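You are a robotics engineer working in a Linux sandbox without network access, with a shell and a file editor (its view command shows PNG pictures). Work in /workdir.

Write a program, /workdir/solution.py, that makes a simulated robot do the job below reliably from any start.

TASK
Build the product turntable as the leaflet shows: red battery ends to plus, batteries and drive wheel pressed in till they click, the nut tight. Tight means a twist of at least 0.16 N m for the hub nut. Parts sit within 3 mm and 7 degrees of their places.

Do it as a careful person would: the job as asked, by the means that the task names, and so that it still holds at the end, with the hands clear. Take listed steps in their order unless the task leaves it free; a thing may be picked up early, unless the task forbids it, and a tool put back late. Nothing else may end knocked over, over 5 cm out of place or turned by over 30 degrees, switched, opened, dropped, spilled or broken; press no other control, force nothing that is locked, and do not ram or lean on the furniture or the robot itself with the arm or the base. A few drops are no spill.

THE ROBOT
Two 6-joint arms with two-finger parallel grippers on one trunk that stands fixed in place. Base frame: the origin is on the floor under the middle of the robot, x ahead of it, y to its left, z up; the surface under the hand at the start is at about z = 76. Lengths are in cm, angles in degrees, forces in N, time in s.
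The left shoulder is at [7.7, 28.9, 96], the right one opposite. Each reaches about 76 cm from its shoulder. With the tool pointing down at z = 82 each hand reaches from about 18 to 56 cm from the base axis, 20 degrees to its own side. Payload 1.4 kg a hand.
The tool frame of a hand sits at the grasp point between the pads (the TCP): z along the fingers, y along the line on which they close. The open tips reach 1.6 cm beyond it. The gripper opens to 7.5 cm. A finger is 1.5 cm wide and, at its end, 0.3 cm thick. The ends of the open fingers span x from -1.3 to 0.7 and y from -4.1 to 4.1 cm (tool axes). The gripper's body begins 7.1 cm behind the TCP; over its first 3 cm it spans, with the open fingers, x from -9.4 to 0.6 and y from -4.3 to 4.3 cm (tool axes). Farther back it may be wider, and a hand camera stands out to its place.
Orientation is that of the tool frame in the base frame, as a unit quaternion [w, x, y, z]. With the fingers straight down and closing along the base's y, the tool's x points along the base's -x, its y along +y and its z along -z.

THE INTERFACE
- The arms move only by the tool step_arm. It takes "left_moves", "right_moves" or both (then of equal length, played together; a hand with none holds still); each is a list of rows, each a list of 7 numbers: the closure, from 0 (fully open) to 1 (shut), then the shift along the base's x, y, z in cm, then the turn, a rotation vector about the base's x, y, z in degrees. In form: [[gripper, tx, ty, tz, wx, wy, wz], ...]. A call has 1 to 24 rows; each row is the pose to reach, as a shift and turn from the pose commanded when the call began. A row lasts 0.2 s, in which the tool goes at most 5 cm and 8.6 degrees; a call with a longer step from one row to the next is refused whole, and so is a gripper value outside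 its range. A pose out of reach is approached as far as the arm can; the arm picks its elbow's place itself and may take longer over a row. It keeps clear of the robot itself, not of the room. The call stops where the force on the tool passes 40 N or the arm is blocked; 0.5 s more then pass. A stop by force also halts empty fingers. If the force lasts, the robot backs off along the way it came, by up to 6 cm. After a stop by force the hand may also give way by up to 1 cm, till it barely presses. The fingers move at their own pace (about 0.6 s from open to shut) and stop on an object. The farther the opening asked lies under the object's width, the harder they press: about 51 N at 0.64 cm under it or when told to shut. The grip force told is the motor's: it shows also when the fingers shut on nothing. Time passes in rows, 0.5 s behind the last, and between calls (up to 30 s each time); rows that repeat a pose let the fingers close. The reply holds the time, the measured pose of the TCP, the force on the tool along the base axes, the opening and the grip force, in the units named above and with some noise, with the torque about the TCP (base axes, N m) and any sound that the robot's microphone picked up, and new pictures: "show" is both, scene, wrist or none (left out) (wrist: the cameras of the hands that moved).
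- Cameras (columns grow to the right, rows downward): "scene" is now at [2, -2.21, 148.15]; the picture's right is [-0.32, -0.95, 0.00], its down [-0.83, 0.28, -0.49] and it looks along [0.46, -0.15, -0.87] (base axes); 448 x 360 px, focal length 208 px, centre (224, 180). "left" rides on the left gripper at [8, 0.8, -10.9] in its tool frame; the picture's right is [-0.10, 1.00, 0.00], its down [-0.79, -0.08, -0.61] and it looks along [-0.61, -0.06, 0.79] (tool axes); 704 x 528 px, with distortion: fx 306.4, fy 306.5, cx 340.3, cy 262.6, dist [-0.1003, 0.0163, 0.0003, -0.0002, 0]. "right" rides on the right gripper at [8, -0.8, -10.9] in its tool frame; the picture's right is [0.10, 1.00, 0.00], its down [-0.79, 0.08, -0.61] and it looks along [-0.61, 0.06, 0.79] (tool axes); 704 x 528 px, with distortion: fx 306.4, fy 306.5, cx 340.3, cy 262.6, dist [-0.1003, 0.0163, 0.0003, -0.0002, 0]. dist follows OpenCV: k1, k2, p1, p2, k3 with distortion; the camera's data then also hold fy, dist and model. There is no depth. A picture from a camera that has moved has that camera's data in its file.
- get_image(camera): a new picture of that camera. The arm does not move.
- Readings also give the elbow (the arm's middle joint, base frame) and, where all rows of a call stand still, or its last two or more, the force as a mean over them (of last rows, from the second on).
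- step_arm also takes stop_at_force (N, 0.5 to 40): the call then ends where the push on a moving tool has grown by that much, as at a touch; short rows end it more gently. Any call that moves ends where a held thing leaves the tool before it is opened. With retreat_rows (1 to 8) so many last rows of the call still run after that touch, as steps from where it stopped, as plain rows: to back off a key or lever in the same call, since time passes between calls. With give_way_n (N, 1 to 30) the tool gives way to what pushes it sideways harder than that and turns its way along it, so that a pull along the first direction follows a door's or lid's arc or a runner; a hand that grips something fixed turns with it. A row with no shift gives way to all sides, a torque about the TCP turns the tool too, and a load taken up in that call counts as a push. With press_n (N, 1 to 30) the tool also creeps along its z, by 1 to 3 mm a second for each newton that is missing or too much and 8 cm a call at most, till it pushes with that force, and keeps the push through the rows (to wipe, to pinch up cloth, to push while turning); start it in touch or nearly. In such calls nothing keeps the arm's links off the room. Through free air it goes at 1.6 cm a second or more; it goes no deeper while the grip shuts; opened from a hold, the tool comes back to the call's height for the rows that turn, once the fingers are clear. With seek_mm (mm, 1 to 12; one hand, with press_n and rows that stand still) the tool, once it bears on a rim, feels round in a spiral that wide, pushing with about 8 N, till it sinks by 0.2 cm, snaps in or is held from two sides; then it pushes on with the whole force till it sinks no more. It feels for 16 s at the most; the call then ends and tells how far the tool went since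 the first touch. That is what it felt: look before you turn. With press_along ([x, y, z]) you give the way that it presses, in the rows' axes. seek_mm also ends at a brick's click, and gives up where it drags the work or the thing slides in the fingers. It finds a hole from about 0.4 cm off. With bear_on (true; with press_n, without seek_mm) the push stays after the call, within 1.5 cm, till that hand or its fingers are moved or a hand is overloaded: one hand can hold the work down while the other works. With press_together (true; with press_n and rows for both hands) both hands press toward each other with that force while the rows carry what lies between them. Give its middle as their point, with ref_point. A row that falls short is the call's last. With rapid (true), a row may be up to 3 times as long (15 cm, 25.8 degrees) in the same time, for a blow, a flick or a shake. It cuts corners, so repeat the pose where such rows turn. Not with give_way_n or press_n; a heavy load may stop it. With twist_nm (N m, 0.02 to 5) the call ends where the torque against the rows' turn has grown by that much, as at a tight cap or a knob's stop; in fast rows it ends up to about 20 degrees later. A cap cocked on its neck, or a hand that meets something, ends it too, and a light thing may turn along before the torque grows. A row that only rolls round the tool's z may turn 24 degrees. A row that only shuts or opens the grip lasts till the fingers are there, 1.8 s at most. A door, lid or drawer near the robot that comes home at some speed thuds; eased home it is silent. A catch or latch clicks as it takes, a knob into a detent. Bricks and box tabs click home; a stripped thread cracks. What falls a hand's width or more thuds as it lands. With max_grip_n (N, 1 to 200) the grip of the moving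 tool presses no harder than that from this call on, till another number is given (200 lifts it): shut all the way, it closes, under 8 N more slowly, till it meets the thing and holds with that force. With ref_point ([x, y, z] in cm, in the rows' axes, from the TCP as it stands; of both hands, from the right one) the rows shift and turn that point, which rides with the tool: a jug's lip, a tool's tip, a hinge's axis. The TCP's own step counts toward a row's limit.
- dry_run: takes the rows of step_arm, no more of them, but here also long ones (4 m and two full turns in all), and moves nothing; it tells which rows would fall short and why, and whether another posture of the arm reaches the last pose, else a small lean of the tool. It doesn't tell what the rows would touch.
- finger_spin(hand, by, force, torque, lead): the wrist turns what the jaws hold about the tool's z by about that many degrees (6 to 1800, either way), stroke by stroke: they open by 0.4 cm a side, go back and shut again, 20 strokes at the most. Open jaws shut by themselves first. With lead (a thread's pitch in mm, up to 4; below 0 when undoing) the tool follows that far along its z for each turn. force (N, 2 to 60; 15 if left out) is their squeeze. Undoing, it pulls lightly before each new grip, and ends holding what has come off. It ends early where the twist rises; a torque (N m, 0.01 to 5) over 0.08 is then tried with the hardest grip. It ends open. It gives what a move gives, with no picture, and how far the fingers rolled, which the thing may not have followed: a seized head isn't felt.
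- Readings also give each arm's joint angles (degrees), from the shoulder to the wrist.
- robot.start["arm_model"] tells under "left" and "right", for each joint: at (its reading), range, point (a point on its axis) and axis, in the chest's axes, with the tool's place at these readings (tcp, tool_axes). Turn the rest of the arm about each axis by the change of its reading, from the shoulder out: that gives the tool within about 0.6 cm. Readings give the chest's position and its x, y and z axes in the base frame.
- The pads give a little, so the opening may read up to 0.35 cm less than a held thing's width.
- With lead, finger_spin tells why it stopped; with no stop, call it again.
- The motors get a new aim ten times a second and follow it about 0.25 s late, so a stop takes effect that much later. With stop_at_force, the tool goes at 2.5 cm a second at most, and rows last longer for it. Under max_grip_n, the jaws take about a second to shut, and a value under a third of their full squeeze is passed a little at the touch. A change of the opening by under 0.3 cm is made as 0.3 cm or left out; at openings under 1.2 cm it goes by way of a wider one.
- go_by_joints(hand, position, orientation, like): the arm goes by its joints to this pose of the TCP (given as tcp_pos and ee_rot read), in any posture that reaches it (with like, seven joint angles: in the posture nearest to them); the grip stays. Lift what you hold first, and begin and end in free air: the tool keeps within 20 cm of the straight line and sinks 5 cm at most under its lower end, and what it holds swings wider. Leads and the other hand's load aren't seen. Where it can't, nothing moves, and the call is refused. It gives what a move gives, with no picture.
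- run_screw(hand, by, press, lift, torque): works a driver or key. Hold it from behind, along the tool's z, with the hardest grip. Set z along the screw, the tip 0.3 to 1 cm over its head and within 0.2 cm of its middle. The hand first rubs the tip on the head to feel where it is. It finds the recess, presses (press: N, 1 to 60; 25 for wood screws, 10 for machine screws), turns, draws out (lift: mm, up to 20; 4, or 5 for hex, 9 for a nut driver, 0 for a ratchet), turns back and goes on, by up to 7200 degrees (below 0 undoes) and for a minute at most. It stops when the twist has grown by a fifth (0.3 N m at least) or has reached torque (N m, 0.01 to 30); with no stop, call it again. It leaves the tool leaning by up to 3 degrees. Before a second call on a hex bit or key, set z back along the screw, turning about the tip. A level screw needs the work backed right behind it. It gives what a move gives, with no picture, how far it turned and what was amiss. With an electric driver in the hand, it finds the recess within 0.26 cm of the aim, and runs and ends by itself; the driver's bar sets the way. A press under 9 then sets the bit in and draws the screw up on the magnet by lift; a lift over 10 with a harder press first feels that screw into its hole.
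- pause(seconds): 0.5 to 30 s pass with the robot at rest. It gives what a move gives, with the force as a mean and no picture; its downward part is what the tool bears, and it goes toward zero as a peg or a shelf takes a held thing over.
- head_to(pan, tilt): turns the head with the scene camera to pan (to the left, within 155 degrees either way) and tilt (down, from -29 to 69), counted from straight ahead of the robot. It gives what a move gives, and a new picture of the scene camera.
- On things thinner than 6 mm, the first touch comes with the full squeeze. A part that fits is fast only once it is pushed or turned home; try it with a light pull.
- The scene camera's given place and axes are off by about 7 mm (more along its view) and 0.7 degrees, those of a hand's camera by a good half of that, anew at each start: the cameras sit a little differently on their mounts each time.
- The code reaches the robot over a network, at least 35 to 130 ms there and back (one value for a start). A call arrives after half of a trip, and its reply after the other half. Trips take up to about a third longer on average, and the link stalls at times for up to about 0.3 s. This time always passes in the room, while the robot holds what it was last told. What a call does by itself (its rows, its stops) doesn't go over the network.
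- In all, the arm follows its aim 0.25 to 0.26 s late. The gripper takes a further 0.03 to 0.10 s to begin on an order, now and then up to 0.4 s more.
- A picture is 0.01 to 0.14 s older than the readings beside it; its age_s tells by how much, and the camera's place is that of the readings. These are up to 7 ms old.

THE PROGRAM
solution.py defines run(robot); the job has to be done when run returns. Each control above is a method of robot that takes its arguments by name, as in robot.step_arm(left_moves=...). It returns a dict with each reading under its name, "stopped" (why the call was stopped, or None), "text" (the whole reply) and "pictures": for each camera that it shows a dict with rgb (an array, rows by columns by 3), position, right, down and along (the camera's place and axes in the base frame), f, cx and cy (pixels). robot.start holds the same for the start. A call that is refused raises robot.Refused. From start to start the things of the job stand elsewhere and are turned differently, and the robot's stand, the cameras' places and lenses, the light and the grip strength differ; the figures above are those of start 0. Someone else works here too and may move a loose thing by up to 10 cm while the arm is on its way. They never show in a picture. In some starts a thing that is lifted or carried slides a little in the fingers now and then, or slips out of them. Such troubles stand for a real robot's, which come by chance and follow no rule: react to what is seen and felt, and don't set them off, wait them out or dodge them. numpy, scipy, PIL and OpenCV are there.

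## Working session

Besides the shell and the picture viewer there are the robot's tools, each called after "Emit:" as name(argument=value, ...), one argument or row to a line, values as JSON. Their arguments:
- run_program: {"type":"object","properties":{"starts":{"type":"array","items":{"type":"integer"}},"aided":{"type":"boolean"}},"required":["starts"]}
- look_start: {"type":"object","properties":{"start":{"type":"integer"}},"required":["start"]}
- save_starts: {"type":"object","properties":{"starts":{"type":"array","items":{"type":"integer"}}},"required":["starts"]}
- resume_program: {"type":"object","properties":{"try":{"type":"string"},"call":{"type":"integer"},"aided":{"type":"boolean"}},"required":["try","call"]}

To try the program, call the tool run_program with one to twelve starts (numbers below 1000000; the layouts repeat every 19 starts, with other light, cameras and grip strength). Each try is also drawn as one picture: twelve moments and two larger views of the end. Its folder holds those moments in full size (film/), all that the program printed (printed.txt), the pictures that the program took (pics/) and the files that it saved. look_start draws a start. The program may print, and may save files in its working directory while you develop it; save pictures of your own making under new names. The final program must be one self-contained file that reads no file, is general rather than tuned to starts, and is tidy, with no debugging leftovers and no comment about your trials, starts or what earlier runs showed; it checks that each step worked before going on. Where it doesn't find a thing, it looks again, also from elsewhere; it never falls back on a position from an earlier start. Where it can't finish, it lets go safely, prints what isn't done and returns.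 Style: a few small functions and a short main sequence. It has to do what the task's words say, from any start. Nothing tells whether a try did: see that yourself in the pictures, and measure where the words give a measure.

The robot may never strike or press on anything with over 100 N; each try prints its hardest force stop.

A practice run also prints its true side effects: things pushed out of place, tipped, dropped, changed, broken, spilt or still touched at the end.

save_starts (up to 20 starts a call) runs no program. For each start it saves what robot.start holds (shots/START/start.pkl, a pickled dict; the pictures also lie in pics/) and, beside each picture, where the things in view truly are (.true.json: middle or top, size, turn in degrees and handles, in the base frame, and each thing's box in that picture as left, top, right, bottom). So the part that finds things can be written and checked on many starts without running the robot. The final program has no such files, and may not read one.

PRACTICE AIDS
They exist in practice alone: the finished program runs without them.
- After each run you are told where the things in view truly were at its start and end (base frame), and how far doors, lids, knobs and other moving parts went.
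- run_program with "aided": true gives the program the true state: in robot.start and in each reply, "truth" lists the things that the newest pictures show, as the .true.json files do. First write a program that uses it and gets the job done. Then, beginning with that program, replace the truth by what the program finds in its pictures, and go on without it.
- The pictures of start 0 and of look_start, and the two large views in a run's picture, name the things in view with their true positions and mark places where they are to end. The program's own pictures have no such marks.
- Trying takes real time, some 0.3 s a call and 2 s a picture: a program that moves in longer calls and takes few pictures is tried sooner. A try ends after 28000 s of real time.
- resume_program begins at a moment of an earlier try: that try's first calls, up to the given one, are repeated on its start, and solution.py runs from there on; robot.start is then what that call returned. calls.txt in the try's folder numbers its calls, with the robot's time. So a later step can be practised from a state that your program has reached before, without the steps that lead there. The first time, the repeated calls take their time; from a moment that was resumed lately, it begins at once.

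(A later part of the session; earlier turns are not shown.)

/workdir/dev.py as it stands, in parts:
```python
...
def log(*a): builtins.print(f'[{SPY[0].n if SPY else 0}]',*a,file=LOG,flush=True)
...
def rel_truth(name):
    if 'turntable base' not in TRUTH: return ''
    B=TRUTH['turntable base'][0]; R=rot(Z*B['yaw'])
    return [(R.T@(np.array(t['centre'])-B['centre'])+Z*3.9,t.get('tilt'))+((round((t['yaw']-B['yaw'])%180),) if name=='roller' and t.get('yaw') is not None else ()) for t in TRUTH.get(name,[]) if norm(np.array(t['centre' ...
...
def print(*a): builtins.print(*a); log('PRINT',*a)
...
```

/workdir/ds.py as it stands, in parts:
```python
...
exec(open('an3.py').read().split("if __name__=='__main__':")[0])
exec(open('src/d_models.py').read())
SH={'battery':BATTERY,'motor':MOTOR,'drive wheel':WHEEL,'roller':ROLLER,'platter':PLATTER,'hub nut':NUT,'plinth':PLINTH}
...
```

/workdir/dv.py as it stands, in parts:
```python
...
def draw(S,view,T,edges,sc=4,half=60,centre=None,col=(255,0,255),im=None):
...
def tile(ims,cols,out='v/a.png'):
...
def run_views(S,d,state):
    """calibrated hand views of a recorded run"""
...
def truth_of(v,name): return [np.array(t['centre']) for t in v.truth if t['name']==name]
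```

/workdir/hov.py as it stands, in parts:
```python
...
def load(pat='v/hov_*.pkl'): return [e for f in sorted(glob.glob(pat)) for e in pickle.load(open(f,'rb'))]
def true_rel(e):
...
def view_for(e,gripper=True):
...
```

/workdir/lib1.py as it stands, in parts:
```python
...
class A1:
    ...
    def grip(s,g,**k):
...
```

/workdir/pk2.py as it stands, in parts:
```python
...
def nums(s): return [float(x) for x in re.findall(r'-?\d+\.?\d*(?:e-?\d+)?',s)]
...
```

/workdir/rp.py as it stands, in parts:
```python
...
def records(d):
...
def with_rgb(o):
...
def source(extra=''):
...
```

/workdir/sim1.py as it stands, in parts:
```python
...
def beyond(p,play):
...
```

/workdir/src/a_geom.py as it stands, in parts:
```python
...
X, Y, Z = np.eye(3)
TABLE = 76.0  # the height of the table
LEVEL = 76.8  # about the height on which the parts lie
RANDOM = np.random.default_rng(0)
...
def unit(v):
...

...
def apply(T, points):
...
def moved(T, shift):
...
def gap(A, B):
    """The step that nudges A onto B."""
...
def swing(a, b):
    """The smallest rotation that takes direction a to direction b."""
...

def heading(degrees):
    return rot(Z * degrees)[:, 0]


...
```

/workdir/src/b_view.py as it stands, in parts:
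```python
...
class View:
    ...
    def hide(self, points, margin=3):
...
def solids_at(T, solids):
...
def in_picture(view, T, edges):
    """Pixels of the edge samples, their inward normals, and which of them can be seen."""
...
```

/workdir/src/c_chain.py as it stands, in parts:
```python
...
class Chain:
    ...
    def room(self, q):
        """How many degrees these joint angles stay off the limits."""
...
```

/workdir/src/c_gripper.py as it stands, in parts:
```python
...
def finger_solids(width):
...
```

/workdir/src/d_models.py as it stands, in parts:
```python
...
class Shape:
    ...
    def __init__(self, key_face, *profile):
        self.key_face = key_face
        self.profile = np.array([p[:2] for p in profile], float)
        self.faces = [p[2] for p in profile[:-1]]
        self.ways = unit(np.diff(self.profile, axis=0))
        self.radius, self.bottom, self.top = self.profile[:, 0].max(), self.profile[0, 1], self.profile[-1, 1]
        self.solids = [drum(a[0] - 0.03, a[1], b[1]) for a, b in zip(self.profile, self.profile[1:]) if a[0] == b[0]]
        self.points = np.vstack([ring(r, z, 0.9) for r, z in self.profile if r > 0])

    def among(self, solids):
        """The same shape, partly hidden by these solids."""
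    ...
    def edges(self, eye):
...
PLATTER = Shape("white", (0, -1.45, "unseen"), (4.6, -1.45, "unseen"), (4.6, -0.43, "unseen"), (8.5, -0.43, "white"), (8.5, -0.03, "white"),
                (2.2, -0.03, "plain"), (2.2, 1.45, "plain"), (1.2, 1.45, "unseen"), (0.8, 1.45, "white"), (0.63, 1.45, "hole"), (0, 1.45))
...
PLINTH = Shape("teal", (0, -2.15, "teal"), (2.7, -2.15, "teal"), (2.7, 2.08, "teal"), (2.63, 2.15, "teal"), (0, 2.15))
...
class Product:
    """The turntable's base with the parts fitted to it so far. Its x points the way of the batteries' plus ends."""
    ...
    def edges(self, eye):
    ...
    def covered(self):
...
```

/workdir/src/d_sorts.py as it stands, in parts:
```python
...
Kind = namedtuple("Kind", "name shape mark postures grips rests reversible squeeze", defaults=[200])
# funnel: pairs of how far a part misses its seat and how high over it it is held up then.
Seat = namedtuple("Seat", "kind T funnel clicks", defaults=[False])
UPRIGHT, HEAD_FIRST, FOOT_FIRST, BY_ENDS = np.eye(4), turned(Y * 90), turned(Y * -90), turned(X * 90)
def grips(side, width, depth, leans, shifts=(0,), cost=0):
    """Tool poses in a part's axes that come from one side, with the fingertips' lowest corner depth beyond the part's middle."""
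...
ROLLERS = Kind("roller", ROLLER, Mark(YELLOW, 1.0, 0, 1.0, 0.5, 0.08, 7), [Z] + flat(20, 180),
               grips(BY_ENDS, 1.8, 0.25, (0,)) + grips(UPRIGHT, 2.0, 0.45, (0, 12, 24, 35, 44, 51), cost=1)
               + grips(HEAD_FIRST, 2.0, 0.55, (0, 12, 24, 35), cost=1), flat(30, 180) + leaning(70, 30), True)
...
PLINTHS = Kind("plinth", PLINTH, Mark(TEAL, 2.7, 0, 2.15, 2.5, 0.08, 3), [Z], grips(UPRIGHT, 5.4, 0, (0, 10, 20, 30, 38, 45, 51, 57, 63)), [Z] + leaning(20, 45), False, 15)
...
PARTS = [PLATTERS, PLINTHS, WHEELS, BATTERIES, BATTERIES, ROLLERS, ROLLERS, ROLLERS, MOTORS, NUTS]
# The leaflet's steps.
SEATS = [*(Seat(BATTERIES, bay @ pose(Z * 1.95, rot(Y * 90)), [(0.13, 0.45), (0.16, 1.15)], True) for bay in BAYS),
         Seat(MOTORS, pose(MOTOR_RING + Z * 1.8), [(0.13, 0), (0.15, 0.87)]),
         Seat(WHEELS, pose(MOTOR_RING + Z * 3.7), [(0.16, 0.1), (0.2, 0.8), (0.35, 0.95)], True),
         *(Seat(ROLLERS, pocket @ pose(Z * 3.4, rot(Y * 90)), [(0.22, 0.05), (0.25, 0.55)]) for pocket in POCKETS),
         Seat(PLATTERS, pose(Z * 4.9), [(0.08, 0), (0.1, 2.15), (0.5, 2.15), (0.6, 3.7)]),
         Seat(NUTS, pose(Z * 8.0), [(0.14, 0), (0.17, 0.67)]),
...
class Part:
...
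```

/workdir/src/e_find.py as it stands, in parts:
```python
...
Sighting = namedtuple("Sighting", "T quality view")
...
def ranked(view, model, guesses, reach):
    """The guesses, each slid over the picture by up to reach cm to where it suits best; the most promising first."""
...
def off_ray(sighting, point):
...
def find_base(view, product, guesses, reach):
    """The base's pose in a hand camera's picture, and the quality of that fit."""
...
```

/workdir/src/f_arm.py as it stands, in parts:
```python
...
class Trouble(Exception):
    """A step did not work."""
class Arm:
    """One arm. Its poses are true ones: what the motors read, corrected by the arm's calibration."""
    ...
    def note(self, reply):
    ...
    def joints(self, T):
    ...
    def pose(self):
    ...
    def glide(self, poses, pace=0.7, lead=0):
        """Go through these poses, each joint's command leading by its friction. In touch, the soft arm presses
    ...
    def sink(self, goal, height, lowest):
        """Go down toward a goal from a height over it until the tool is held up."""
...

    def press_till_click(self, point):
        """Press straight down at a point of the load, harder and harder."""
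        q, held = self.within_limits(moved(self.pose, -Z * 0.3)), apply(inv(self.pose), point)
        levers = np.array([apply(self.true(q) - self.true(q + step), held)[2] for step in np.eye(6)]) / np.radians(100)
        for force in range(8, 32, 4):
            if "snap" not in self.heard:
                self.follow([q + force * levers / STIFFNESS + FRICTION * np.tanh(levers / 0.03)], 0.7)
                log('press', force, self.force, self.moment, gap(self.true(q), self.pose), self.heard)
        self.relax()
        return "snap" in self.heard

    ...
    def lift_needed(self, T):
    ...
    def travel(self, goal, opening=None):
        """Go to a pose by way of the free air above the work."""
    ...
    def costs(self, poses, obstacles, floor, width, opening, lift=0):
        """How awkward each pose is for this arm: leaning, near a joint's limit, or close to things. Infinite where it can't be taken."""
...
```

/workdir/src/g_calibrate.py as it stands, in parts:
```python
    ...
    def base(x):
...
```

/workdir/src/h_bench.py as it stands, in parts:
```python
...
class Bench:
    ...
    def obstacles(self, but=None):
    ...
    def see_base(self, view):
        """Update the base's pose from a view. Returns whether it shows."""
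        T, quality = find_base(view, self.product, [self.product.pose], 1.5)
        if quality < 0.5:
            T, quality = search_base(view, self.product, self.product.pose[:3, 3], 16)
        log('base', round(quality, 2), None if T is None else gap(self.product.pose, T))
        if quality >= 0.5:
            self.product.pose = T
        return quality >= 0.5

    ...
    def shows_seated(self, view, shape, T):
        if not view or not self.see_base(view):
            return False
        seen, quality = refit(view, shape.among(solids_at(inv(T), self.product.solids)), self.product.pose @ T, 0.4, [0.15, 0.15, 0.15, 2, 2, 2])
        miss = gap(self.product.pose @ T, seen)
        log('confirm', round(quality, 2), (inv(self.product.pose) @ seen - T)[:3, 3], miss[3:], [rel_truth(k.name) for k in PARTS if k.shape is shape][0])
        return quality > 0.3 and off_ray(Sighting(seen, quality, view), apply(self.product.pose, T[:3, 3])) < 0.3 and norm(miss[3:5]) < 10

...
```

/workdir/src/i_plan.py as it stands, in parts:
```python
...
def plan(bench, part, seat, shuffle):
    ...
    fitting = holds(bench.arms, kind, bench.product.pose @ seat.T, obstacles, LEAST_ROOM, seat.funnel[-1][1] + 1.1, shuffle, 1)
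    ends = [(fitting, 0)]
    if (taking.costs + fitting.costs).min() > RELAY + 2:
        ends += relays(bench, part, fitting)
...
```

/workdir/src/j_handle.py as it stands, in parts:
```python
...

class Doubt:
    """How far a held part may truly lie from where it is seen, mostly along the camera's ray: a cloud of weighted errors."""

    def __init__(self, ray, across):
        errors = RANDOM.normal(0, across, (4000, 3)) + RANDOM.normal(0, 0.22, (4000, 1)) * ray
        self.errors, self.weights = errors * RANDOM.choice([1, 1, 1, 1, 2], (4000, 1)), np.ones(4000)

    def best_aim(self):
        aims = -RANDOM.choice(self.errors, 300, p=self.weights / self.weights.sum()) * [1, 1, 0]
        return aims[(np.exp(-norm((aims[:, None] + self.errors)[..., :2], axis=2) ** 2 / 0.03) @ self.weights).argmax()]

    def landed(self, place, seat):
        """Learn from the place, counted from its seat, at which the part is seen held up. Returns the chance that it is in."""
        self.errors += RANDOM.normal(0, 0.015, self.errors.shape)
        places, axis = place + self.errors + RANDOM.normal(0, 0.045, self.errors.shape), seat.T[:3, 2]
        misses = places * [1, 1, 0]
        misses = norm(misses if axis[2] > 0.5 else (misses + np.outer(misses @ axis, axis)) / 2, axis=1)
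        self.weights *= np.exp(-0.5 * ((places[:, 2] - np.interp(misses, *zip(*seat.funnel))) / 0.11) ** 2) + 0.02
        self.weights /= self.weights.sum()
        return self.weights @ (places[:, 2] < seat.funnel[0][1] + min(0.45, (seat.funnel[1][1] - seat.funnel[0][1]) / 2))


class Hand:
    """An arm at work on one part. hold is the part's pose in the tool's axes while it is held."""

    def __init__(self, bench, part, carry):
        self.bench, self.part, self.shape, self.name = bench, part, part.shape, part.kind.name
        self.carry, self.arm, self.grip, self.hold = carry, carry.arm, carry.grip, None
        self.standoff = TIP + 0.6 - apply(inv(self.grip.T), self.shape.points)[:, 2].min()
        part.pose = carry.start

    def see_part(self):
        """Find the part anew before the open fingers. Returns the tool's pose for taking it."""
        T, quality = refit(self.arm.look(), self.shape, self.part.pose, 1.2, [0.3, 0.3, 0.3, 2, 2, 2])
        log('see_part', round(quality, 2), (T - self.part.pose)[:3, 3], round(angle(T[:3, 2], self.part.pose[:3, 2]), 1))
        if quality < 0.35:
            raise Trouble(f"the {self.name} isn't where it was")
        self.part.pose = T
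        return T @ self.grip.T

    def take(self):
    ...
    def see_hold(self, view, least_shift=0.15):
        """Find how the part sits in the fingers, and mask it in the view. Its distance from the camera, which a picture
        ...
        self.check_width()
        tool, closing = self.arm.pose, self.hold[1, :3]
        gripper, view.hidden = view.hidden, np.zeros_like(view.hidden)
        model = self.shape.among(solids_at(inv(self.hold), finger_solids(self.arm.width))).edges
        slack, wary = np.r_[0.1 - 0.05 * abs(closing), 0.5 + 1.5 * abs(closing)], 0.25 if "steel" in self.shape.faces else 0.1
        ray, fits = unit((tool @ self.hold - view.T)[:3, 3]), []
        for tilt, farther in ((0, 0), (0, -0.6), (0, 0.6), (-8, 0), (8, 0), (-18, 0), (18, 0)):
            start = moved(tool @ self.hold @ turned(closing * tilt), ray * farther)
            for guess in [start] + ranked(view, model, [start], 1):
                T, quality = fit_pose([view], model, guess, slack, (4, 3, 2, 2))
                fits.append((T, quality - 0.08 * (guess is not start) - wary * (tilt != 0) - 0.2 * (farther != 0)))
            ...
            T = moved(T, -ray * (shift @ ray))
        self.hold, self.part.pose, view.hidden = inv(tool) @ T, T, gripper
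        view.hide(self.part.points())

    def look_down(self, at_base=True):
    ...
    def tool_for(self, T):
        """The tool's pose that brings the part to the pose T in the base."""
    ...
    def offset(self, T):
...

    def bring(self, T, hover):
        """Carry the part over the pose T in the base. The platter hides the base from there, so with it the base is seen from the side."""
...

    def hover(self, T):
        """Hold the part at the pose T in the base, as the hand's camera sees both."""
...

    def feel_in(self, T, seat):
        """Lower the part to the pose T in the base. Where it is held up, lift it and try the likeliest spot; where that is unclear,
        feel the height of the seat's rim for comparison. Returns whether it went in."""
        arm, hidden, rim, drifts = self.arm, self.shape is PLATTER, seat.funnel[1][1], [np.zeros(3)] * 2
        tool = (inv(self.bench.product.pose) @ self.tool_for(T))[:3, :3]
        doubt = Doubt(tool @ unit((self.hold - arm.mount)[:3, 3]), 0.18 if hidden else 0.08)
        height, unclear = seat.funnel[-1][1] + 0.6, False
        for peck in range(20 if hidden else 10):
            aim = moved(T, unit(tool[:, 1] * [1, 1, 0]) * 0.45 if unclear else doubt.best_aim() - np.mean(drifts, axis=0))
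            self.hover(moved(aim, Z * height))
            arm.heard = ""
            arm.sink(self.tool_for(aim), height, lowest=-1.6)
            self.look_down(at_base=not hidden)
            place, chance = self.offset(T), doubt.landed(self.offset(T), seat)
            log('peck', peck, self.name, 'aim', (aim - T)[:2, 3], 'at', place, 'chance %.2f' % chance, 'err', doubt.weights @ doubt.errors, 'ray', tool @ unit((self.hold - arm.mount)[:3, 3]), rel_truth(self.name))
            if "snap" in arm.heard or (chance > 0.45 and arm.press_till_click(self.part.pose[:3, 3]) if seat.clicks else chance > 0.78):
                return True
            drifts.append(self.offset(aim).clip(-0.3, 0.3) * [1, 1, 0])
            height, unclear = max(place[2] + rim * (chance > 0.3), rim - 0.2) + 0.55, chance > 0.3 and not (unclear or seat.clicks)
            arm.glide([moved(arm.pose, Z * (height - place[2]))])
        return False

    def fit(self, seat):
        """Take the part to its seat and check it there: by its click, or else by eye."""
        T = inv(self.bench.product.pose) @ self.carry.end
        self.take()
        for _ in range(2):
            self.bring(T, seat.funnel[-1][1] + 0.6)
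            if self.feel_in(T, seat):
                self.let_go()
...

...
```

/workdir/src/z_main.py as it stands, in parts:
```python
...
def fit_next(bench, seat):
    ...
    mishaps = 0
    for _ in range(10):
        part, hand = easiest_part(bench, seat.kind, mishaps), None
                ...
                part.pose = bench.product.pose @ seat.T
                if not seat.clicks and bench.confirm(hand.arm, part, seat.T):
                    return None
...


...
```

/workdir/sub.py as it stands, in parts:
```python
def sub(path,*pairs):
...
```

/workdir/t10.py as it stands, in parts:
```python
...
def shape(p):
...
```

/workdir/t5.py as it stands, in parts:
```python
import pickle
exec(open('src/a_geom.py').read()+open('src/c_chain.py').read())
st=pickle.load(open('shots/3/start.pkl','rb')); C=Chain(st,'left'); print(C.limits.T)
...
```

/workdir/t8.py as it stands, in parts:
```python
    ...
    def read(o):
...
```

View /workdir/v/a.png

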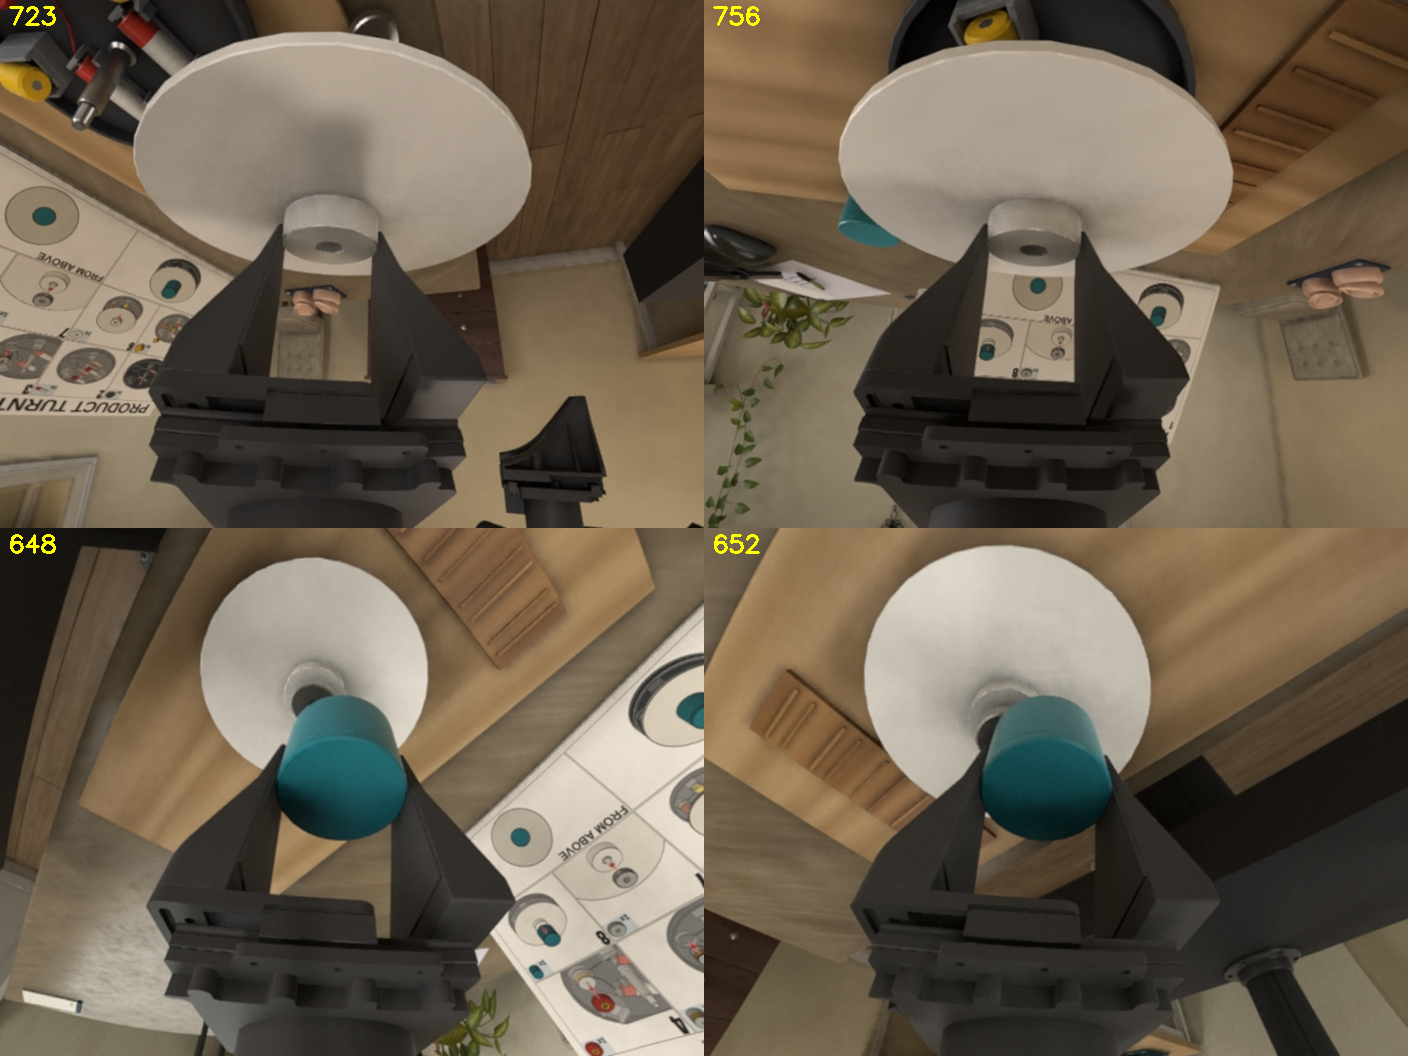

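```bash
cd /workdir && cat > db1.py <<'EOF'
from dv import *
S=source(); d='runs/036_start92'; b,views=run_views(S,d,d+'/state_9.pkl'); ims=[]
for v in views:
    if v.i in (632,648,652):
        print(v.i,truth_of(v,'turntable base'),b.product.pose[:3,3],truth_of(v,'plinth'),v.tool[:3,3])
        if v.i>640: v.hide(S.apply(v.tool@S.pose([-0.03,0.03,1.23])@S.inv(S.PLINTHS.grips[8].T)@S.pose(-S.inv(S.PLINTHS.grips[8].T)[:3,:3].T@S.inv(S.PLINTHS.grips[8].T)[:3,3]),S.PLINTH.points))
        T,q=S.find_base(v,b.product,[b.product.pose],1.5); print(q,None if T is None else S.gap(b.product.pose,T))
        for T in(b.product.pose,T): ims.append(draw(S,v,T,b.product.edges(S.apply(S.inv(T),v.T[:3,3])),sc=1.2,half=180))
tile(ims,2)
EOF
python3 db1.py
```

```text
632 [array([34.6,  3. , 80.7])] [33.74  2.42 76.83] [array([47.2, -2.4, 78.9])] [33.97  2.4  88.57]
0.7871149795364754 [ 0.    0.   -0.   -0.   -0.   -0.01]
648 [array([34.6,  3. , 80.7])] [33.74  2.42 76.83] [array([35.7,  3.9, 92.3])] [33.82  2.4  91.93]
0.4069429621877927 [ 1.14 -1.83 -1.24 -7.4  -3.29 -0.9 ]
652 [array([34.6,  3. , 80.7])] [33.74  2.42 76.83] [array([33.1,  1.6, 87. ])] [32.43  1.11 88.06]
0.7856649381995745 [ 0.1   0.25 -0.17  0.4  -0.43 -0.17]
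```

View /workdir/v/a.png

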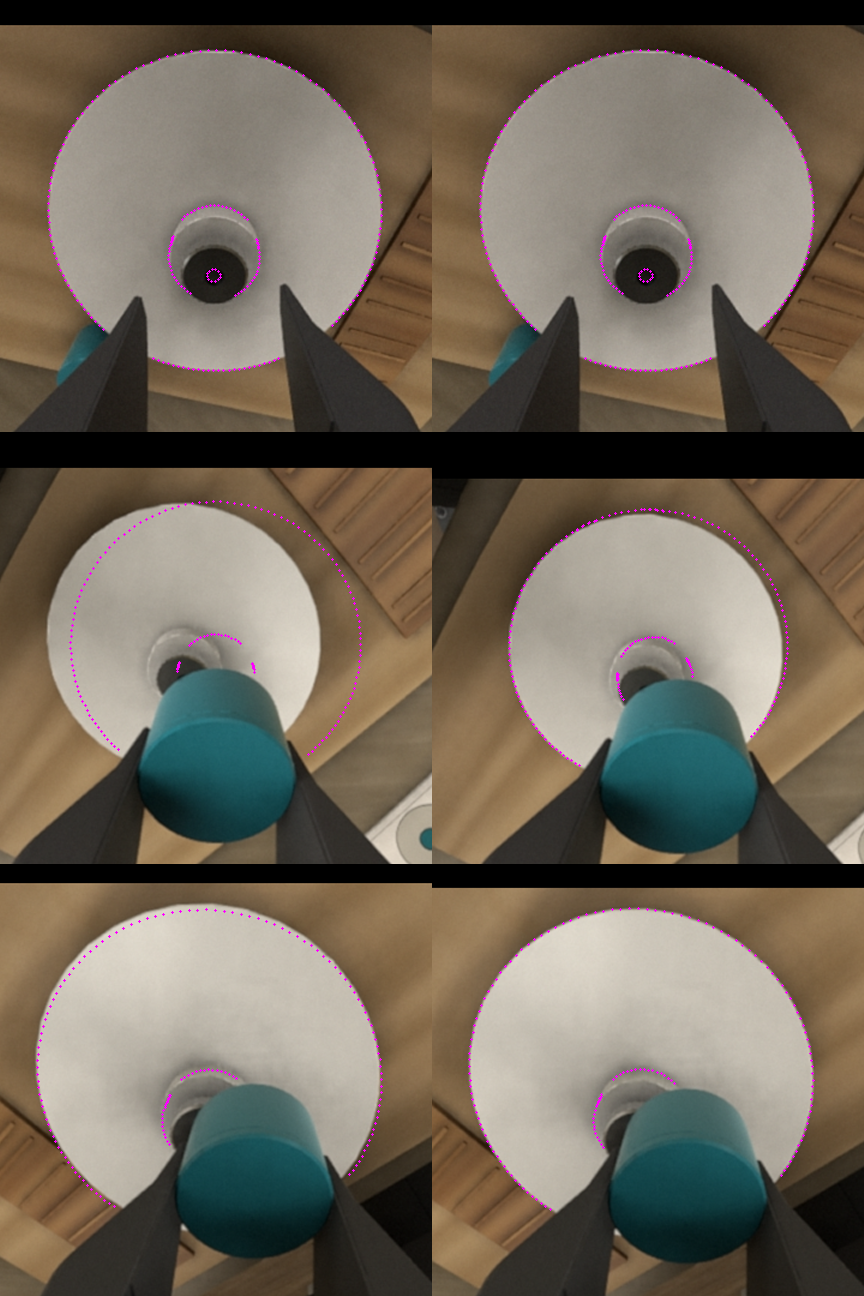

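```bash
cd /workdir && cat > db2.py <<'EOF'
from dv import *
S=source(); allg=[]
for d in sorted(glob.glob('runs/036*')):
    rec=records(d)
    class R: start=with_rgb(rec[0][2])
    arms={s:S.Arm(R,s) for s in('left','right')}; big=[]
    for i,(k,a,o) in enumerate(rec):
        if k=='get_image' and a['camera']!='scene':
            p=o['pictures'][a['camera']]; arm=arms[a['camera']]; E=arm.read@arm.mount
            g=np.array(p['position'])-E[:3,3]; allg.append(S.norm(g))
            if S.norm(g)>.15: big.append((i,g.round(2).tolist(),p.get('age_s')))
        if 'left_tcp_pos' in o:
            for arm in arms.values(): arm.note(o)
    print(d[-2:],big[:8])
    if d.endswith('92'):
        print(rec[648][2].keys(), rec[647][2]['time_s'],rec[646][2].get('time_s'),rec[645][2]['time_s'],len(rec[647][1]['right_moves'])); print(rec[647][2]['text'][:700]); print(rec[648][2]['text'][:500]); print(np.round(rec[647][1]['right_moves'],1))
print(np.percentile(allg,[50,90,99,99.9]))
EOF
python3 db2.py
```

```text
76 [(7, [-0.17, 0.01, 0.04], 0.089), (33, [-0.15, -0.01, 0.07], 0.099), (36, [-0.07, -0.15, -0.01], 0.101), (38, [-0.06, -0.16, -0.02], 0.09), (46, [-0.17, 0.06, 0.02], 0.109), (49, [-0.16, 0.07, -0.0], 0.077), (56, [-0.18, 0.09, 0.01], 0.103), (66, [-0.15, 0.05, 0.04], 0.102)]
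77 [(7, [0.13, -0.17, -0.01], 0.042), (139, [0.2, 0.03, 0.04], 0.022), (141, [0.12, 0.11, 0.01], 0.03), (159, [0.1, -0.11, -0.0], 0.036), (171, [0.1, -0.15, -0.02], 0.015), (191, [0.09, -0.13, -0.02], 0.034), (194, [0.07, -0.16, -0.08], 0.046), (212, [0.09, -0.13, -0.03], 0.027)]
79 [(96, [-0.17, -0.02, 0.04], 0.05), (143, [-0.1, -0.11, -0.0], 0.046), (145, [-0.11, -0.17, -0.08], 0.03), (147, [-0.17, -0.08, 0.03], 0.043), (153, [-0.11, -0.12, 0.02], 0.032), (155, [-0.15, -0.1, 0.0], 0.041), (158, [-0.13, -0.15, 0.03], 0.034), (164, [-0.15, -0.16, 0.03], 0.03)]
80 [(20, [0.01, 0.17, 0.05], 0.136), (57, [0.06, 0.21, 0.04], 0.114), (120, [-0.04, 0.06, -0.2], 0.128), (132, [-0.07, 0.09, -0.15], 0.123), (160, [0.04, 0.2, 0.04], 0.13), (170, [-0.14, 0.02, 0.11], 0.122), (172, [-0.01, 0.24, 0.05], 0.112), (175, [0.01, 0.24, 0.06], 0.118)]
82 [(106, [-0.09, 0.16, 0.01], 0.017), (109, [-0.11, 0.13, 0.02], 0.037), (117, [-0.06, 0.15, -0.01], 0.034), (167, [0.02, 0.14, -0.08], 0.027), (422, [-0.11, 0.14, 0.05], 0.03), (436, [-0.11, 0.12, 0.04], 0.047), (463, [-0.1, 0.12, 0.08], 0.04), (600, [-0.08, 0.13, 0.01], 0.04)]
86 [(65, [-0.18, 0.08, -0.18], 0.05), (169, [-0.11, 0.13, -0.0], 0.042), (171, [-0.13, 0.01, -0.15], 0.038), (173, [-0.19, 0.09, -0.06], 0.041), (178, [-0.17, 0.09, -0.05], 0.019), (181, [-0.05, -0.17, -0.05], 0.05), (184, [-0.12, -0.15, -0.08], 0.024), (193, [-0.11, -0.15, -0.07], 0.036)]
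87 [(20, [0.07, -0.16, -0.03], 0.028), (56, [0.02, -0.15, -0.01], 0.043), (72, [0.08, -0.16, -0.03], 0.047), (75, [0.02, -0.16, -0.05], 0.049), (86, [0.03, -0.15, -0.04], 0.025), (121, [0.03, -0.15, -0.04], 0.027), (133, [-0.0, -0.19, -0.06], 0.035), (136, [0.03, -0.17, -0.05], 0.05)]
88 [(7, [-0.18, 0.08, 0.01], 0.046), (68, [-0.1, -0.12, -0.03], 0.033), (70, [-0.13, -0.15, -0.04], 0.04), (76, [-0.1, -0.15, -0.05], 0.042), (82, [-0.11, 0.09, -0.08], 0.051), (91, [-0.13, 0.1, -0.03], 0.025), (101, [-0.21, 0.03, 0.02], 0.034), (112, [-0.29, 0.01, -0.04], 0.025)]
91 [(7, [0.03, -0.22, -0.06], 0.051), (33, [0.0, -0.19, -0.2], 0.033), (35, [0.14, -0.16, 0.02], 0.022), (37, [0.13, -0.19, 0.05], 0.026), (43, [0.18, -0.16, 0.09], 0.05), (45, [0.07, -0.17, 0.01], 0.047), (48, [0.08, -0.2, 0.02], 0.039), (56, [0.08, -0.21, 0.02], 0.027)]
92 [(20, [-0.09, 0.13, -0.0], 0.043), (48, [-0.07, 0.14, 0.03], 0.022), (94, [-0.06, 0.15, 0.03], 0.028), (336, [-0.08, 0.13, 0.01], 0.032), (652, [-0.16, 0.14, -0.02], 0.028), (669, [0.02, 0.08, 0.16], 0.023)]
dict_keys(['stopped', 'text', 'taken', 'truth', 'pictures']) 1040.6 None 1037.8 10
time_s: 1040.6
left_tcp_pos: [25.65, 45.54, 97.95]
left_ee_rot: [-0.001, -0.024, 1.0, 0.004]
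left_ft_force: [1.5, 0.7, 0.7]
left_moment: [0.05, 0.01, 0.0]
left_width: 5.55
left_grip_force: 0.1
left_joint angles: [-32.9, 3.1, 0.0, 101.5, 75.2, 90.5, -30.1]
left_elbow: [8.91, 31.89, 122.39]
right_tcp_pos: [34.02, 5.14, 92.2]
right_ee_rot: [0.009, 0.432, 0.9, 0.049]
right_ft_force: [4.8, 4.5, 0.9]
right_moment: [-0.04, 0.04, 0.05]
right_width: 5.21
right_grip_force: 15.3
right_joint angles: [45.5, 33.8, 0.0, 74.4, 66.2, 89.2, 96.9]
right_elbow: [17.7, -18.08, 117.9]
right joints allow a turn about the tool's z of: [20.0, -220.0]
chest position: [0.01, 0.01, 95.99]
chest axes: [[1.0, 0.0, 0.0], 
taken
[[  1.   -0.1  -0.1   1.5  -0.3   0.4  -0. ]
 [  1.   -0.2  -0.1   3.6  -0.3   0.4  -0. ]
 [  1.   -0.4  -0.2   4.3  -1.1   1.9  -0. ]
 [  1.   -0.4  -0.2   7.   -0.1   0.5   0. ]
 [  1.   -2.2   1.5   7.3   0.5   1.   -2. ]
 [  1.   -4.3   3.    7.6   1.    1.4  -4. ]
 [  1.   -6.5   4.3   7.7   1.5   1.9  -6. ]
 [  1.   -8.8   5.3   7.7   1.9   2.5  -8. ]
 [  1.  -11.2   6.    7.7   2.3   3.  -10. ]
 [  1.  -13.7   6.5   7.5   2.7   3.6 -12. ]]
93 [(7, [-0.15, 0.04, 0.05], 0.042), (45, [-0.16, 0.11, -0.04], 0.045), (48, [-0.18, 0.08, -0.01], 0.036), (55, [-0.13, 0.07, -0.04], 0.052), (162, [0.01, 0.18, 0.02], 0.021), (192, [-0.02, -0.16, -0.0], 0.047), (223, [-0.15, 0.01, 0.07], 0.046), (306, [-0.14, 0.02, 0.06], 0.043)]
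94 [(6, [0.18, 0.03, 0.02], 0.128), (35, [0.18, 0.06, 0.01], 0.115), (37, [0.18, 0.07, 0.03], 0.11), (44, [0.17, 0.14, 0.11], 0.11), (47, [0.01, 0.21, 0.06], 0.12), (50, [0.01, 0.18, 0.06], 0.138), (68, [0.15, -0.0, -0.1], 0.135), (274, [-0.0, 0.2, 0.02], 0.106)]
[0.11 0.21 0.28 0.37]
```

```bash
cd /workdir && cat > bs.py <<'EOF'
import glob,re,sys,numpy as np
from pk2 import nums
n=0
for d in sorted(glob.glob(f'runs/{sys.argv[1]}*')):
    out=[]
    for l in open(d+'/log.txt'):
        m=re.match(r'\[(\d+)\] base (\S+) (.*)',l)
        if m:
            g=nums(m[3]); n+=1
            if not g or abs(g[2])>.7 or np.hypot(*g[:2])>1.0 or np.hypot(*g[3:5])>3.5 or float(m[2])<.55: out.append(f'{m[1]}:q{m[2]} '+' '.join('%.1f'%x for x in g))
    print(d[5:],*out[:8],sep=' | ')
print(n)
EOF
python3 bs.py '03[46]'
```

```text
034_start58
034_start59
034_start62
034_start64
034_start65
034_start66 | 643:q0.0 
034_start70
034_start71
036_start76 | 405:q0.54 0.0 0.1 0.1 0.2 -0.8 103.2
036_start77
036_start79
036_start80
036_start82
036_start86 | 312:q0.74 0.3 -1.2 -1.1 -2.7 -0.8 -0.4 | 315:q0.68 -0.8 1.0 1.2 2.4 1.0 0.5 | 723:q0.0 
036_start87
036_start88
036_start91
036_start92 | 648:q0.83 1.4 -1.5 -1.6 1.8 -2.0 -170.2 | 652:q0.0  | 666:q0.84 0.9 -1.7 1.6 -1.4 -0.8 1.1 | 684:q0.76 -0.7 1.1 -1.0 1.4 1.0 0.1 | 687:q0.96 0.9 -1.3 1.0 -1.6 -1.7 -0.1
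036_start93
036_start94
1840
```

```bash
cd /workdir && python3 - <<'EOF'
from sub import sub
sub('src/a_geom.py',
('TABLE = 76.0  # the height of the table\n',''),
('''def heading(degrees):''','''def beyond(points, radius):
    """The level ways by which points lie outside a circle round the origin."""
    points = points * [1, 1, 0]
    return unit(points) * np.maximum(norm(points, axis=-1, keepdims=True) - radius, 0)


def heading(degrees):'''))
sub('src/d_models.py',
('''        self.faces = [p[2] for p in profile[:-1]]
''','''        self.faces = [p[2] for p in profile[:-1]]
        self.shiny = "steel" in self.faces
'''))
sub('src/d_sorts.py',
('''# funnel: pairs of how far a part misses its seat and how high over it it is held up then.
Seat = namedtuple("Seat", "kind T funnel clicks", defaults=[False])''',
'''# funnel: pairs of how far a part misses its seat and how high over it it is held up then. press: the most N that a click takes.
# side: the only side by which it can be held in there. play: how far it can move sideways once it is over the stud.
Seat = namedtuple("Seat", "kind T funnel press side play", defaults=[0, None, np.inf])'''),
('grips(BY_ENDS, 1.8, 0.25, (0,)) + grips(UPRIGHT, 2.0','grips(BY_ENDS, 1.8, 0.15, (0, 18, 34)) + grips(UPRIGHT, 2.0'),
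('[(0.13, 0.45), (0.16, 1.15)], True)','[(0.13, 0.45), (0.16, 1.15)], press=20)'),
('(0.35, 0.95)], True)','(0.35, 0.95)], press=28)'),
('[(0.22, 0.05), (0.25, 0.55)])','[(0.22, 0.05), (0.25, 0.55)], side=BY_ENDS)'),
('(0.5, 2.15), (0.6, 3.7)])','(0.5, 2.15), (0.6, 3.7)], play=0.25)'))
sub('src/f_arm.py',
('def press_till_click(self, point):','def press_till_click(self, point, most):'),
('range(8, 32, 4)','range(8, most + 1, 4)'))
sub('src/h_bench.py',
('''        if quality >= 0.5:
            self.product.pose = T
''','''        if quality >= 0.5:
            self.product.pose = pose(T[:3, 3], swing(self.product.pose[:3, 2], T[:3, 2]) @ self.product.pose[:3, :3]) if self.product.covered() else T
'''),
('''        return quality > 0.3 and off_ray(Sighting(seen, quality, view), apply(self.product.pose, T[:3, 3])) < 0.3 and norm(miss[3:5]) < 10''',
'''        off = off_ray(Sighting(seen, quality, view), apply(self.product.pose, T[:3, 3]))
        return quality > (0.3 if shape.shiny else 0.6) and off < 0.3 and norm(miss[3:5]) < 6'''))
sub('src/i_plan.py',
('''    ends = [(fitting, 0)]
''','''    fitting.costs[[seat.side is not None and grip.side is not seat.side for grip in kind.grips] * 2] = np.inf
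    ends = [(fitting, 0)]
'''))
sub('src/z_main.py',('for _ in range(10):','for _ in range(14):'),('not seat.clicks and','not seat.press and'))
s=open('src/j_handle.py').read()
a=s.index('class Doubt:'); b=s.index('class Hand:')
s=s[:a]+'''class Doubt:
    """How far a held part may truly lie from where it is seen, mostly along the camera's ray: a cloud of weighted errors."""

    def __init__(self, seat, ray, across):
        errors = RANDOM.normal(0, across, (4000, 3)) + RANDOM.normal(0, 0.22, (4000, 1)) * ray
        self.errors, self.weights = errors * RANDOM.choice([1, 1, 1, 1, 2], (4000, 1)), np.ones(4000) / 4000
        self.seat, self.down = seat, None

    def best_aim(self):
        aims = -RANDOM.choice(self.errors, 300, p=self.weights) * [1, 1, 0]
        return aims[(np.exp(-norm((aims[:, None] + self.errors)[..., :2], axis=2) ** 2 / 0.03) @ self.weights).argmax()]

    def weigh(self, misfits):
        self.weights *= np.exp(-0.5 * misfits ** 2) + 0.02
        self.weights /= self.weights.sum()

    def landed(self, aim, place, axis):
        """Learn from the place, counted from its seat, at which the part is seen held up. Returns the chance that it is in.
        A lying part that is caught by one end tips up there, and one that is over the stud is pushed aside by it."""
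        funnel, way = np.array(self.seat.funnel), self.seat.T[:3, 2]
        self.errors += RANDOM.normal(0, 0.015, self.errors.shape)
        places = place + self.errors + RANDOM.normal(0, 0.045, self.errors.shape)
        misses, heights = places * [1, 1, 0], places[:, 2]
        if way[2] < 0.5:
            lengthwise, slope = misses @ way, axis[2] * np.sign(axis @ way)
            tipped = np.maximum(slope * np.sign(lengthwise), 0) * (abs(lengthwise) > funnel[0, 0])
            misses, heights = (misses + np.outer(lengthwise, way)) / 2, heights + tipped * self.seat.kind.shape.top
            self.weigh((abs(slope) - tipped) / 0.07)
        self.weigh((heights - np.interp(norm(misses, axis=1), *funnel.T)) / 0.11)
        if place[2] < funnel[-1, 1] - 0.7:
            self.weigh(norm((place - aim + 0.7 * beyond(aim + self.errors, self.seat.play))[:, :2], axis=1) / 0.12)
            self.errors -= beyond(place + self.errors, self.seat.play)
        self.down = heights < funnel[0, 1] + min(0.45, (funnel[1, 1] - funnel[0, 1]) / 2)
        return self.weights @ self.down

    def not_in(self):
        self.weigh(2.0 * self.down)


'''+s[b:]
open('src/j_handle.py','w').write(s)
sub('src/j_handle.py',
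('''        self.carry, self.arm, self.grip, self.hold = carry, carry.arm, carry.grip, None
''','''        self.carry, self.arm, self.grip, self.hold, self.view = carry, carry.arm, carry.grip, None, None
'''),
('''self.part.pose, 1.2, [0.3, 0.3, 0.3, 2, 2, 2])''','''self.part.pose, 1.2, [0.3] * 3 + [0.3 if self.shape.shiny else 2] * 3)'''),
('''        if quality < 0.35:
            raise Trouble(f"the {self.name} isn't where''','''        if quality < 0.26:
            raise Trouble(f"the {self.name} isn't where'''),
('''        tool, closing = self.arm.pose, self.hold[1, :3]
''','''        tool, closing, product = self.arm.pose, self.hold[1, :3], self.bench.product
'''),
('''        model = self.shape.among(solids_at(inv(self.hold), finger_solids(self.arm.width))).edges
        slack, wary = np.r_[0.1 - 0.05 * abs(closing), 0.5 + 1.5 * abs(closing)], 0.25 if "steel" in self.shape.faces else 0.1
''','''        solids = solids_at(tool, finger_solids(self.arm.width)) + solids_at(product.pose, product.solids)
        model, wary = self.shape.among(solids_at(inv(tool @ self.hold), solids)).edges, 0.25 if self.shape.shiny else 0.1
'''),
('''            for guess in [start] + ranked(view, model, [start], 1):
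''','''            slack = np.r_[0.1 - 0.05 * abs(closing), (0.5 + 1.5 * abs(closing)) * (0.03 if self.shape.shiny and not tilt else 1)]
            for guess in [start] + ranked(view, model, [start], 1):
'''),
('''        self.hold, self.part.pose, view.hidden = inv(tool) @ T, T, gripper
''','''        self.hold, self.part.pose, self.view, view.hidden = inv(tool) @ T, T, view, gripper
'''))
s=open('src/j_handle.py').read()
a=s.index('    def bring(self'); b=s.index('    def hover(self')
s=s[:a]+'''    def lookout(self, over):
        """A pose in the free air near this one from which the camera sees the base. The platter hides it from right above."""
        arm, product, view = self.arm, self.bench.product, copy(self.view)

        def shown(T):
            view.T = T @ arm.mount
            return in_picture(view, product.pose, product.bare_edges)[2].mean() + min(arm.chain.room(arm.joints(T)), 4) / 20

        aside = [over @ pose([x, y, 0]) for x in (-4, -1, 2, 5) for y in (14, -14)] if self.shape is PLATTER else [over]
        return max((moved(T, Z * arm.lift_needed(T)) for T in aside), key=shown)

    def check_hold(self, T):
        arm = self.arm
        cost = arm.costs(self.tool_for(T)[None], self.bench.obstacles(self.part) - Z * 0.6, LEVEL, arm.width, arm.width)[0]
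        if not np.isfinite(cost) or norm(gap(inv(self.grip.T), self.hold)[3:]) > 14:
            raise Trouble(f"the {self.name} is held askew")

    def bring(self, T, hover):
        """Carry the part over the pose T in the base."""
        self.arm.travel(self.lookout(self.tool_for(moved(T, Z * hover))))
        self.look_down()
        self.check_hold(T)
        self.arm.travel(self.tool_for(moved(T, Z * (hover + 0.4))))

'''+s[b:]
a=s.index('    def feel_in(self'); b=s.index('    def fit(self')
s=s[:a]+'''    def feel_in(self, T, seat):
        """Lower the part to the pose T in the base. Where it is held up, lift it and try the likeliest spot; where that is unclear,
        feel the height of the seat's rim for comparison. Returns whether it went in."""
        arm, product, hidden, rim = self.arm, self.bench.product, self.shape is PLATTER, seat.funnel[1][1]
        tool, drifts = (T @ inv(self.hold))[:3, :3], [np.zeros(3)] * 2
        doubt = Doubt(seat, tool @ unit((self.hold - arm.mount)[:3, 3]), 0.18 if hidden else 0.08)
        height, unclear = seat.funnel[-1][1] + 0.6, False
        for _ in range(20 if hidden else 10):
            aim = moved(T, unit(tool[:, 1] * [1, 1, 0]) * 0.45 if unclear else doubt.best_aim() - np.mean(drifts, axis=0))
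            self.hover(moved(aim, Z * height))
            arm.heard = ""
            arm.sink(self.tool_for(aim), height, lowest=-1.6)
            self.look_down(at_base=not hidden)
            place = self.offset(T)
            chance = doubt.landed((aim - T)[:3, 3], place, self.part.pose[:3, 2] @ product.pose[:3, :3])
            log('peck', _, self.name, 'aim', (aim - T)[:2, 3], 'at', place, 'chance %.2f' % chance, 'err', doubt.weights @ doubt.errors, 'ray', tool @ unit((self.hold - arm.mount)[:3, 3]), rel_truth(self.name))
            if "snap" in arm.heard or (chance > 0.78 and not seat.press):
                return True
            if chance > 0.45 and seat.press:
                if arm.press_till_click(self.part.pose[:3, 3], seat.press):
                    return True
                doubt.not_in()
            drifts.append(self.offset(aim).clip(-0.3, 0.3) * [1, 1, 0] * (not hidden))
            height, unclear = max(place[2] + rim * (chance > 0.3), rim - 0.2) + 0.55, chance > 0.3 and not (unclear or seat.press)
            arm.glide([moved(arm.pose, Z * (height - place[2]))])
            self.check_hold(T)
        return False

'''+s[b:]
s=s.replace('seat.clicks','seat.press')
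open('src/j_handle.py','w').write(s)
EOF
grep -n "clicks\|TABLE" src/*.py; cat v/mk.log
```

```text
runs/036_start80 110 671
runs/036_start86 149 1149
```

```bash
cd /workdir && cat > h7.py <<'EOF'
"""re-run see_hold of the current source on recorded looks; compare with the recorded result and the truth"""
from hov import *
import types,collections
Q=[]; S.log=lambda *a: Q.append(a[1]); G=collections.defaultdict(list); prod=S.Product()
for e in load(sys.argv[1]):
    k=S.PARTS[e['kind']]
    if e['what']!='look_down' or (len(sys.argv)>2 and k.name[:3] not in sys.argv[2:]): continue
    t=true_rel(e)
    if t is None: continue
    est=(inv(e['base'])@e['part'])[:3,3]; seat=(inv(e['base'])@e['end'])[:3,3]
    if est[2]-seat[2]>1.3: continue
    h=S.Hand.__new__(S.Hand); prod.pose=e['base']; h.bench=types.SimpleNamespace(product=prod); h.arm=types.SimpleNamespace(pose=e['tool'],width=e['width'])
    h.part=S.Part(k); h.shape=k.shape; h.name=k.name; h.hold=e['before'][0]; h.check_width=lambda:0
    try: h.see_hold(view_for(e)); new=(inv(e['base'])@h.part.pose)[:3,3]
    except S.Trouble: new=np.full(3,np.nan)
    G[k.name].append((norm(est-t),norm(new-t),Q[-1]))
    if not norm(new-est)<.12 or Q[-1]<.4: print(e['run'][-2:],e['i'],k.name,'old',est-t,'new',new-t,'q',Q[-1],'z %.2f'%(t[2]-seat[2]))
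for n,g in G.items():
    g=np.array(g); print(n,len(g),'old %.2f new %.2f'%tuple(np.nanmean(g[:,:2],0)),'q min %.2f med %.2f'%(g[:,2].min(),np.median(g[:,2])))
EOF
OMP_NUM_THREADS=1 timeout 550 python3 h7.py 'v/hov_03[46]*.pkl' 2>&1 | tail -90
```

```text
64 977 roller old [-0.34  0.2   0.11] new [-0.18  0.13 -0.08] q 1.0 z 0.02
64 987 roller old [-0.34  0.19  0.12] new [-0.18  0.11 -0.07] q 1.0 z 0.04
64 995 roller old [-0.27  0.22  0.14] new [-0.11  0.14 -0.05] q 1.0 z 0.04
64 1004 roller old [-0.33  0.18  0.14] new [-0.17  0.1  -0.06] q 1.0 z 0.06
64 1012 roller old [-0.3   0.21  0.15] new [-0.14  0.13 -0.05] q 0.99 z 0.02
64 1020 roller old [-0.3   0.21  0.16] new [-0.14  0.13 -0.04] q 1.0 z 0.04
64 1029 roller old [-0.31  0.2   0.16] new [-0.14  0.13 -0.05] q 1.0 z 0.04
64 1037 roller old [-0.31  0.18  0.16] new [-0.15  0.11 -0.04] q 1.0 z 0.02
64 1047 roller old [-0.32  0.21  0.14] new [-0.15  0.13 -0.06] q 1.0 z 0.06
64 1056 roller old [-0.32  0.22  0.15] new [-0.15  0.14 -0.06] q 1.0 z 0.03
64 1071 roller old [-0.31  0.14  0.12] new [-0.18  0.07 -0.06] q 0.99 z 0.02
64 1080 roller old [-0.33  0.2   0.15] new [-0.17  0.13 -0.06] q 1.0 z 0.04
64 1089 roller old [-0.32  0.18  0.17] new [-0.16  0.11 -0.04] q 1.0 z 0.03
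64 1099 roller old [-0.32  0.18  0.18] new [-0.15  0.11 -0.03] q 1.0 z 0.02
64 1108 roller old [-0.31  0.2   0.18] new [-0.17  0.08 -0.03] q 0.95 z 0.04
64 1116 roller old [-0.33  0.17  0.18] new [-0.16  0.09 -0.03] q 1.0 z 0.03
64 1125 roller old [-0.32  0.2   0.17] new [-0.15  0.13 -0.04] q 1.0 z 0.03
64 1133 roller old [-0.32  0.21  0.18] new [-0.15  0.13 -0.04] q 1.0 z 0.04
64 1142 roller old [-0.21  0.21  0.18] new [-0.07  0.08 -0.03] q 0.92 z 0.04
64 1150 roller old [-0.21  0.21  0.18] new [-0.05  0.13 -0.04] q 1.0 z 0.03
80 319 roller old [-0.43  0.16  0.35] new [-0.23  0.09 -0.15] q 0.56 z 0.00
80 331 roller old [-0.44  0.24  0.34] new [-0.28  0.11 -0.13] q 0.56 z 0.04
80 339 roller old [-0.42  0.17  0.36] new [-0.3  -0.06 -0.13] q 0.44 z 0.06
80 349 roller old [-0.28  0.14  0.16] new [-0.21  0.06 -0.09] q 0.46 z 0.34
80 358 roller old [ 0.15 -0.05  0.57] new [-0.19  0.1  -0.1 ] q 0.49 z 0.10
80 369 roller old [0.13 0.01 0.58] new [ 0.32 -0.05  0.1 ] q 0.5 z 0.08
80 381 roller old [ 0.07 -0.05  0.64] new [ 0.3  -0.13  0.1 ] q 0.54 z -0.00
80 417 roller old [ 0.25 -0.07  0.37] new [ 0.36 -0.1   0.11] q 0.47 z 0.42
80 430 roller old [-0.32  0.14  0.38] new [-0.13  0.07 -0.14] q 0.5 z 0.06
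80 440 roller old [-0.32  0.12  0.39] new [-0.13  0.07 -0.12] q 0.51 z 0.06
80 451 roller old [-0.36  0.17  0.38] new [-0.17  0.12 -0.12] q 0.49 z 0.02
80 462 roller old [-0.27  0.13  0.32] new [-0.11  0.08 -0.12] q 0.49 z 0.11
80 474 roller old [-0.22  0.2   0.25] new [-0.11  0.16 -0.05] q 0.43 z 0.22
80 484 roller old [-0.32  0.18  0.39] new [ 0.09 -0.44 -0.95] q 0.43 z 0.08
80 497 roller old [-0.34  0.2   0.38] new [ 0.11 -0.3  -0.95] q 0.45 z 0.04
80 509 roller old [-0.25  0.09  0.11] new [-0.19  0.08 -0.09] q 0.51 z 0.46
80 518 roller old [-0.29  0.16  0.12] new [-0.22  0.13 -0.1 ] q 0.62 z 0.40
80 567 roller old [-0.31  0.14  0.44] new [-0.1   0.08 -0.04] q 0.59 z 0.09
80 577 roller old [-0.33  0.2   0.46] new [-0.11  0.16 -0.03] q 0.53 z 0.09
80 587 roller old [-0.31  0.14  0.36] new [-0.16 -0.02 -0.13] q 0.55 z 0.14
80 597 roller old [-0.21  0.19  0.09] new [-0.14  0.17 -0.11] q 0.5 z 0.53
80 606 roller old [-0.31  0.13  0.3 ] new [-0.15  0.08 -0.1 ] q 0.54 z 0.30
80 613 roller old [-0.16  0.09  0.1 ] new [-0.16  0.11  0.1 ] q 0.39 z 0.54
80 624 roller old [-0.18  0.07  0.17] new [-0.07  0.05 -0.08] q 0.59 z 0.42
80 633 roller old [-0.29  0.19  0.35] new [-0.1   0.11 -0.1 ] q 0.64 z 0.14
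80 641 roller old [-0.28  0.22  0.34] new [-0.14  0.02 -0.1 ] q 0.54 z 0.12
80 649 roller old [-0.28  0.13  0.33] new [-0.14 -0.07 -0.11] q 0.56 z 0.13
80 664 roller old [-0.35  0.17  0.41] new [-0.14  0.1  -0.03] q 0.68 z 0.06
86 702 roller old [0.29 0.11 0.26] new [0.11 0.05 0.  ] q 0.88 z -0.08
battery 13 old 0.17 new 0.17 q min 0.65 med 0.90
motor 124 old 0.20 new 0.20 q min 0.43 med 0.74
drive wheel 5 old 0.12 new 0.12 q min 0.71 med 0.78
roller 183 old 0.27 new 0.22 q min 0.39 med 0.77
platter 6 old 0.23 new 0.23 q min 0.73 med 0.77
hub nut 47 old 0.28 new 0.28 q min 0.67 med 0.75
plinth 6 old 0.20 new 0.20 q min 0.65 med 0.91
```

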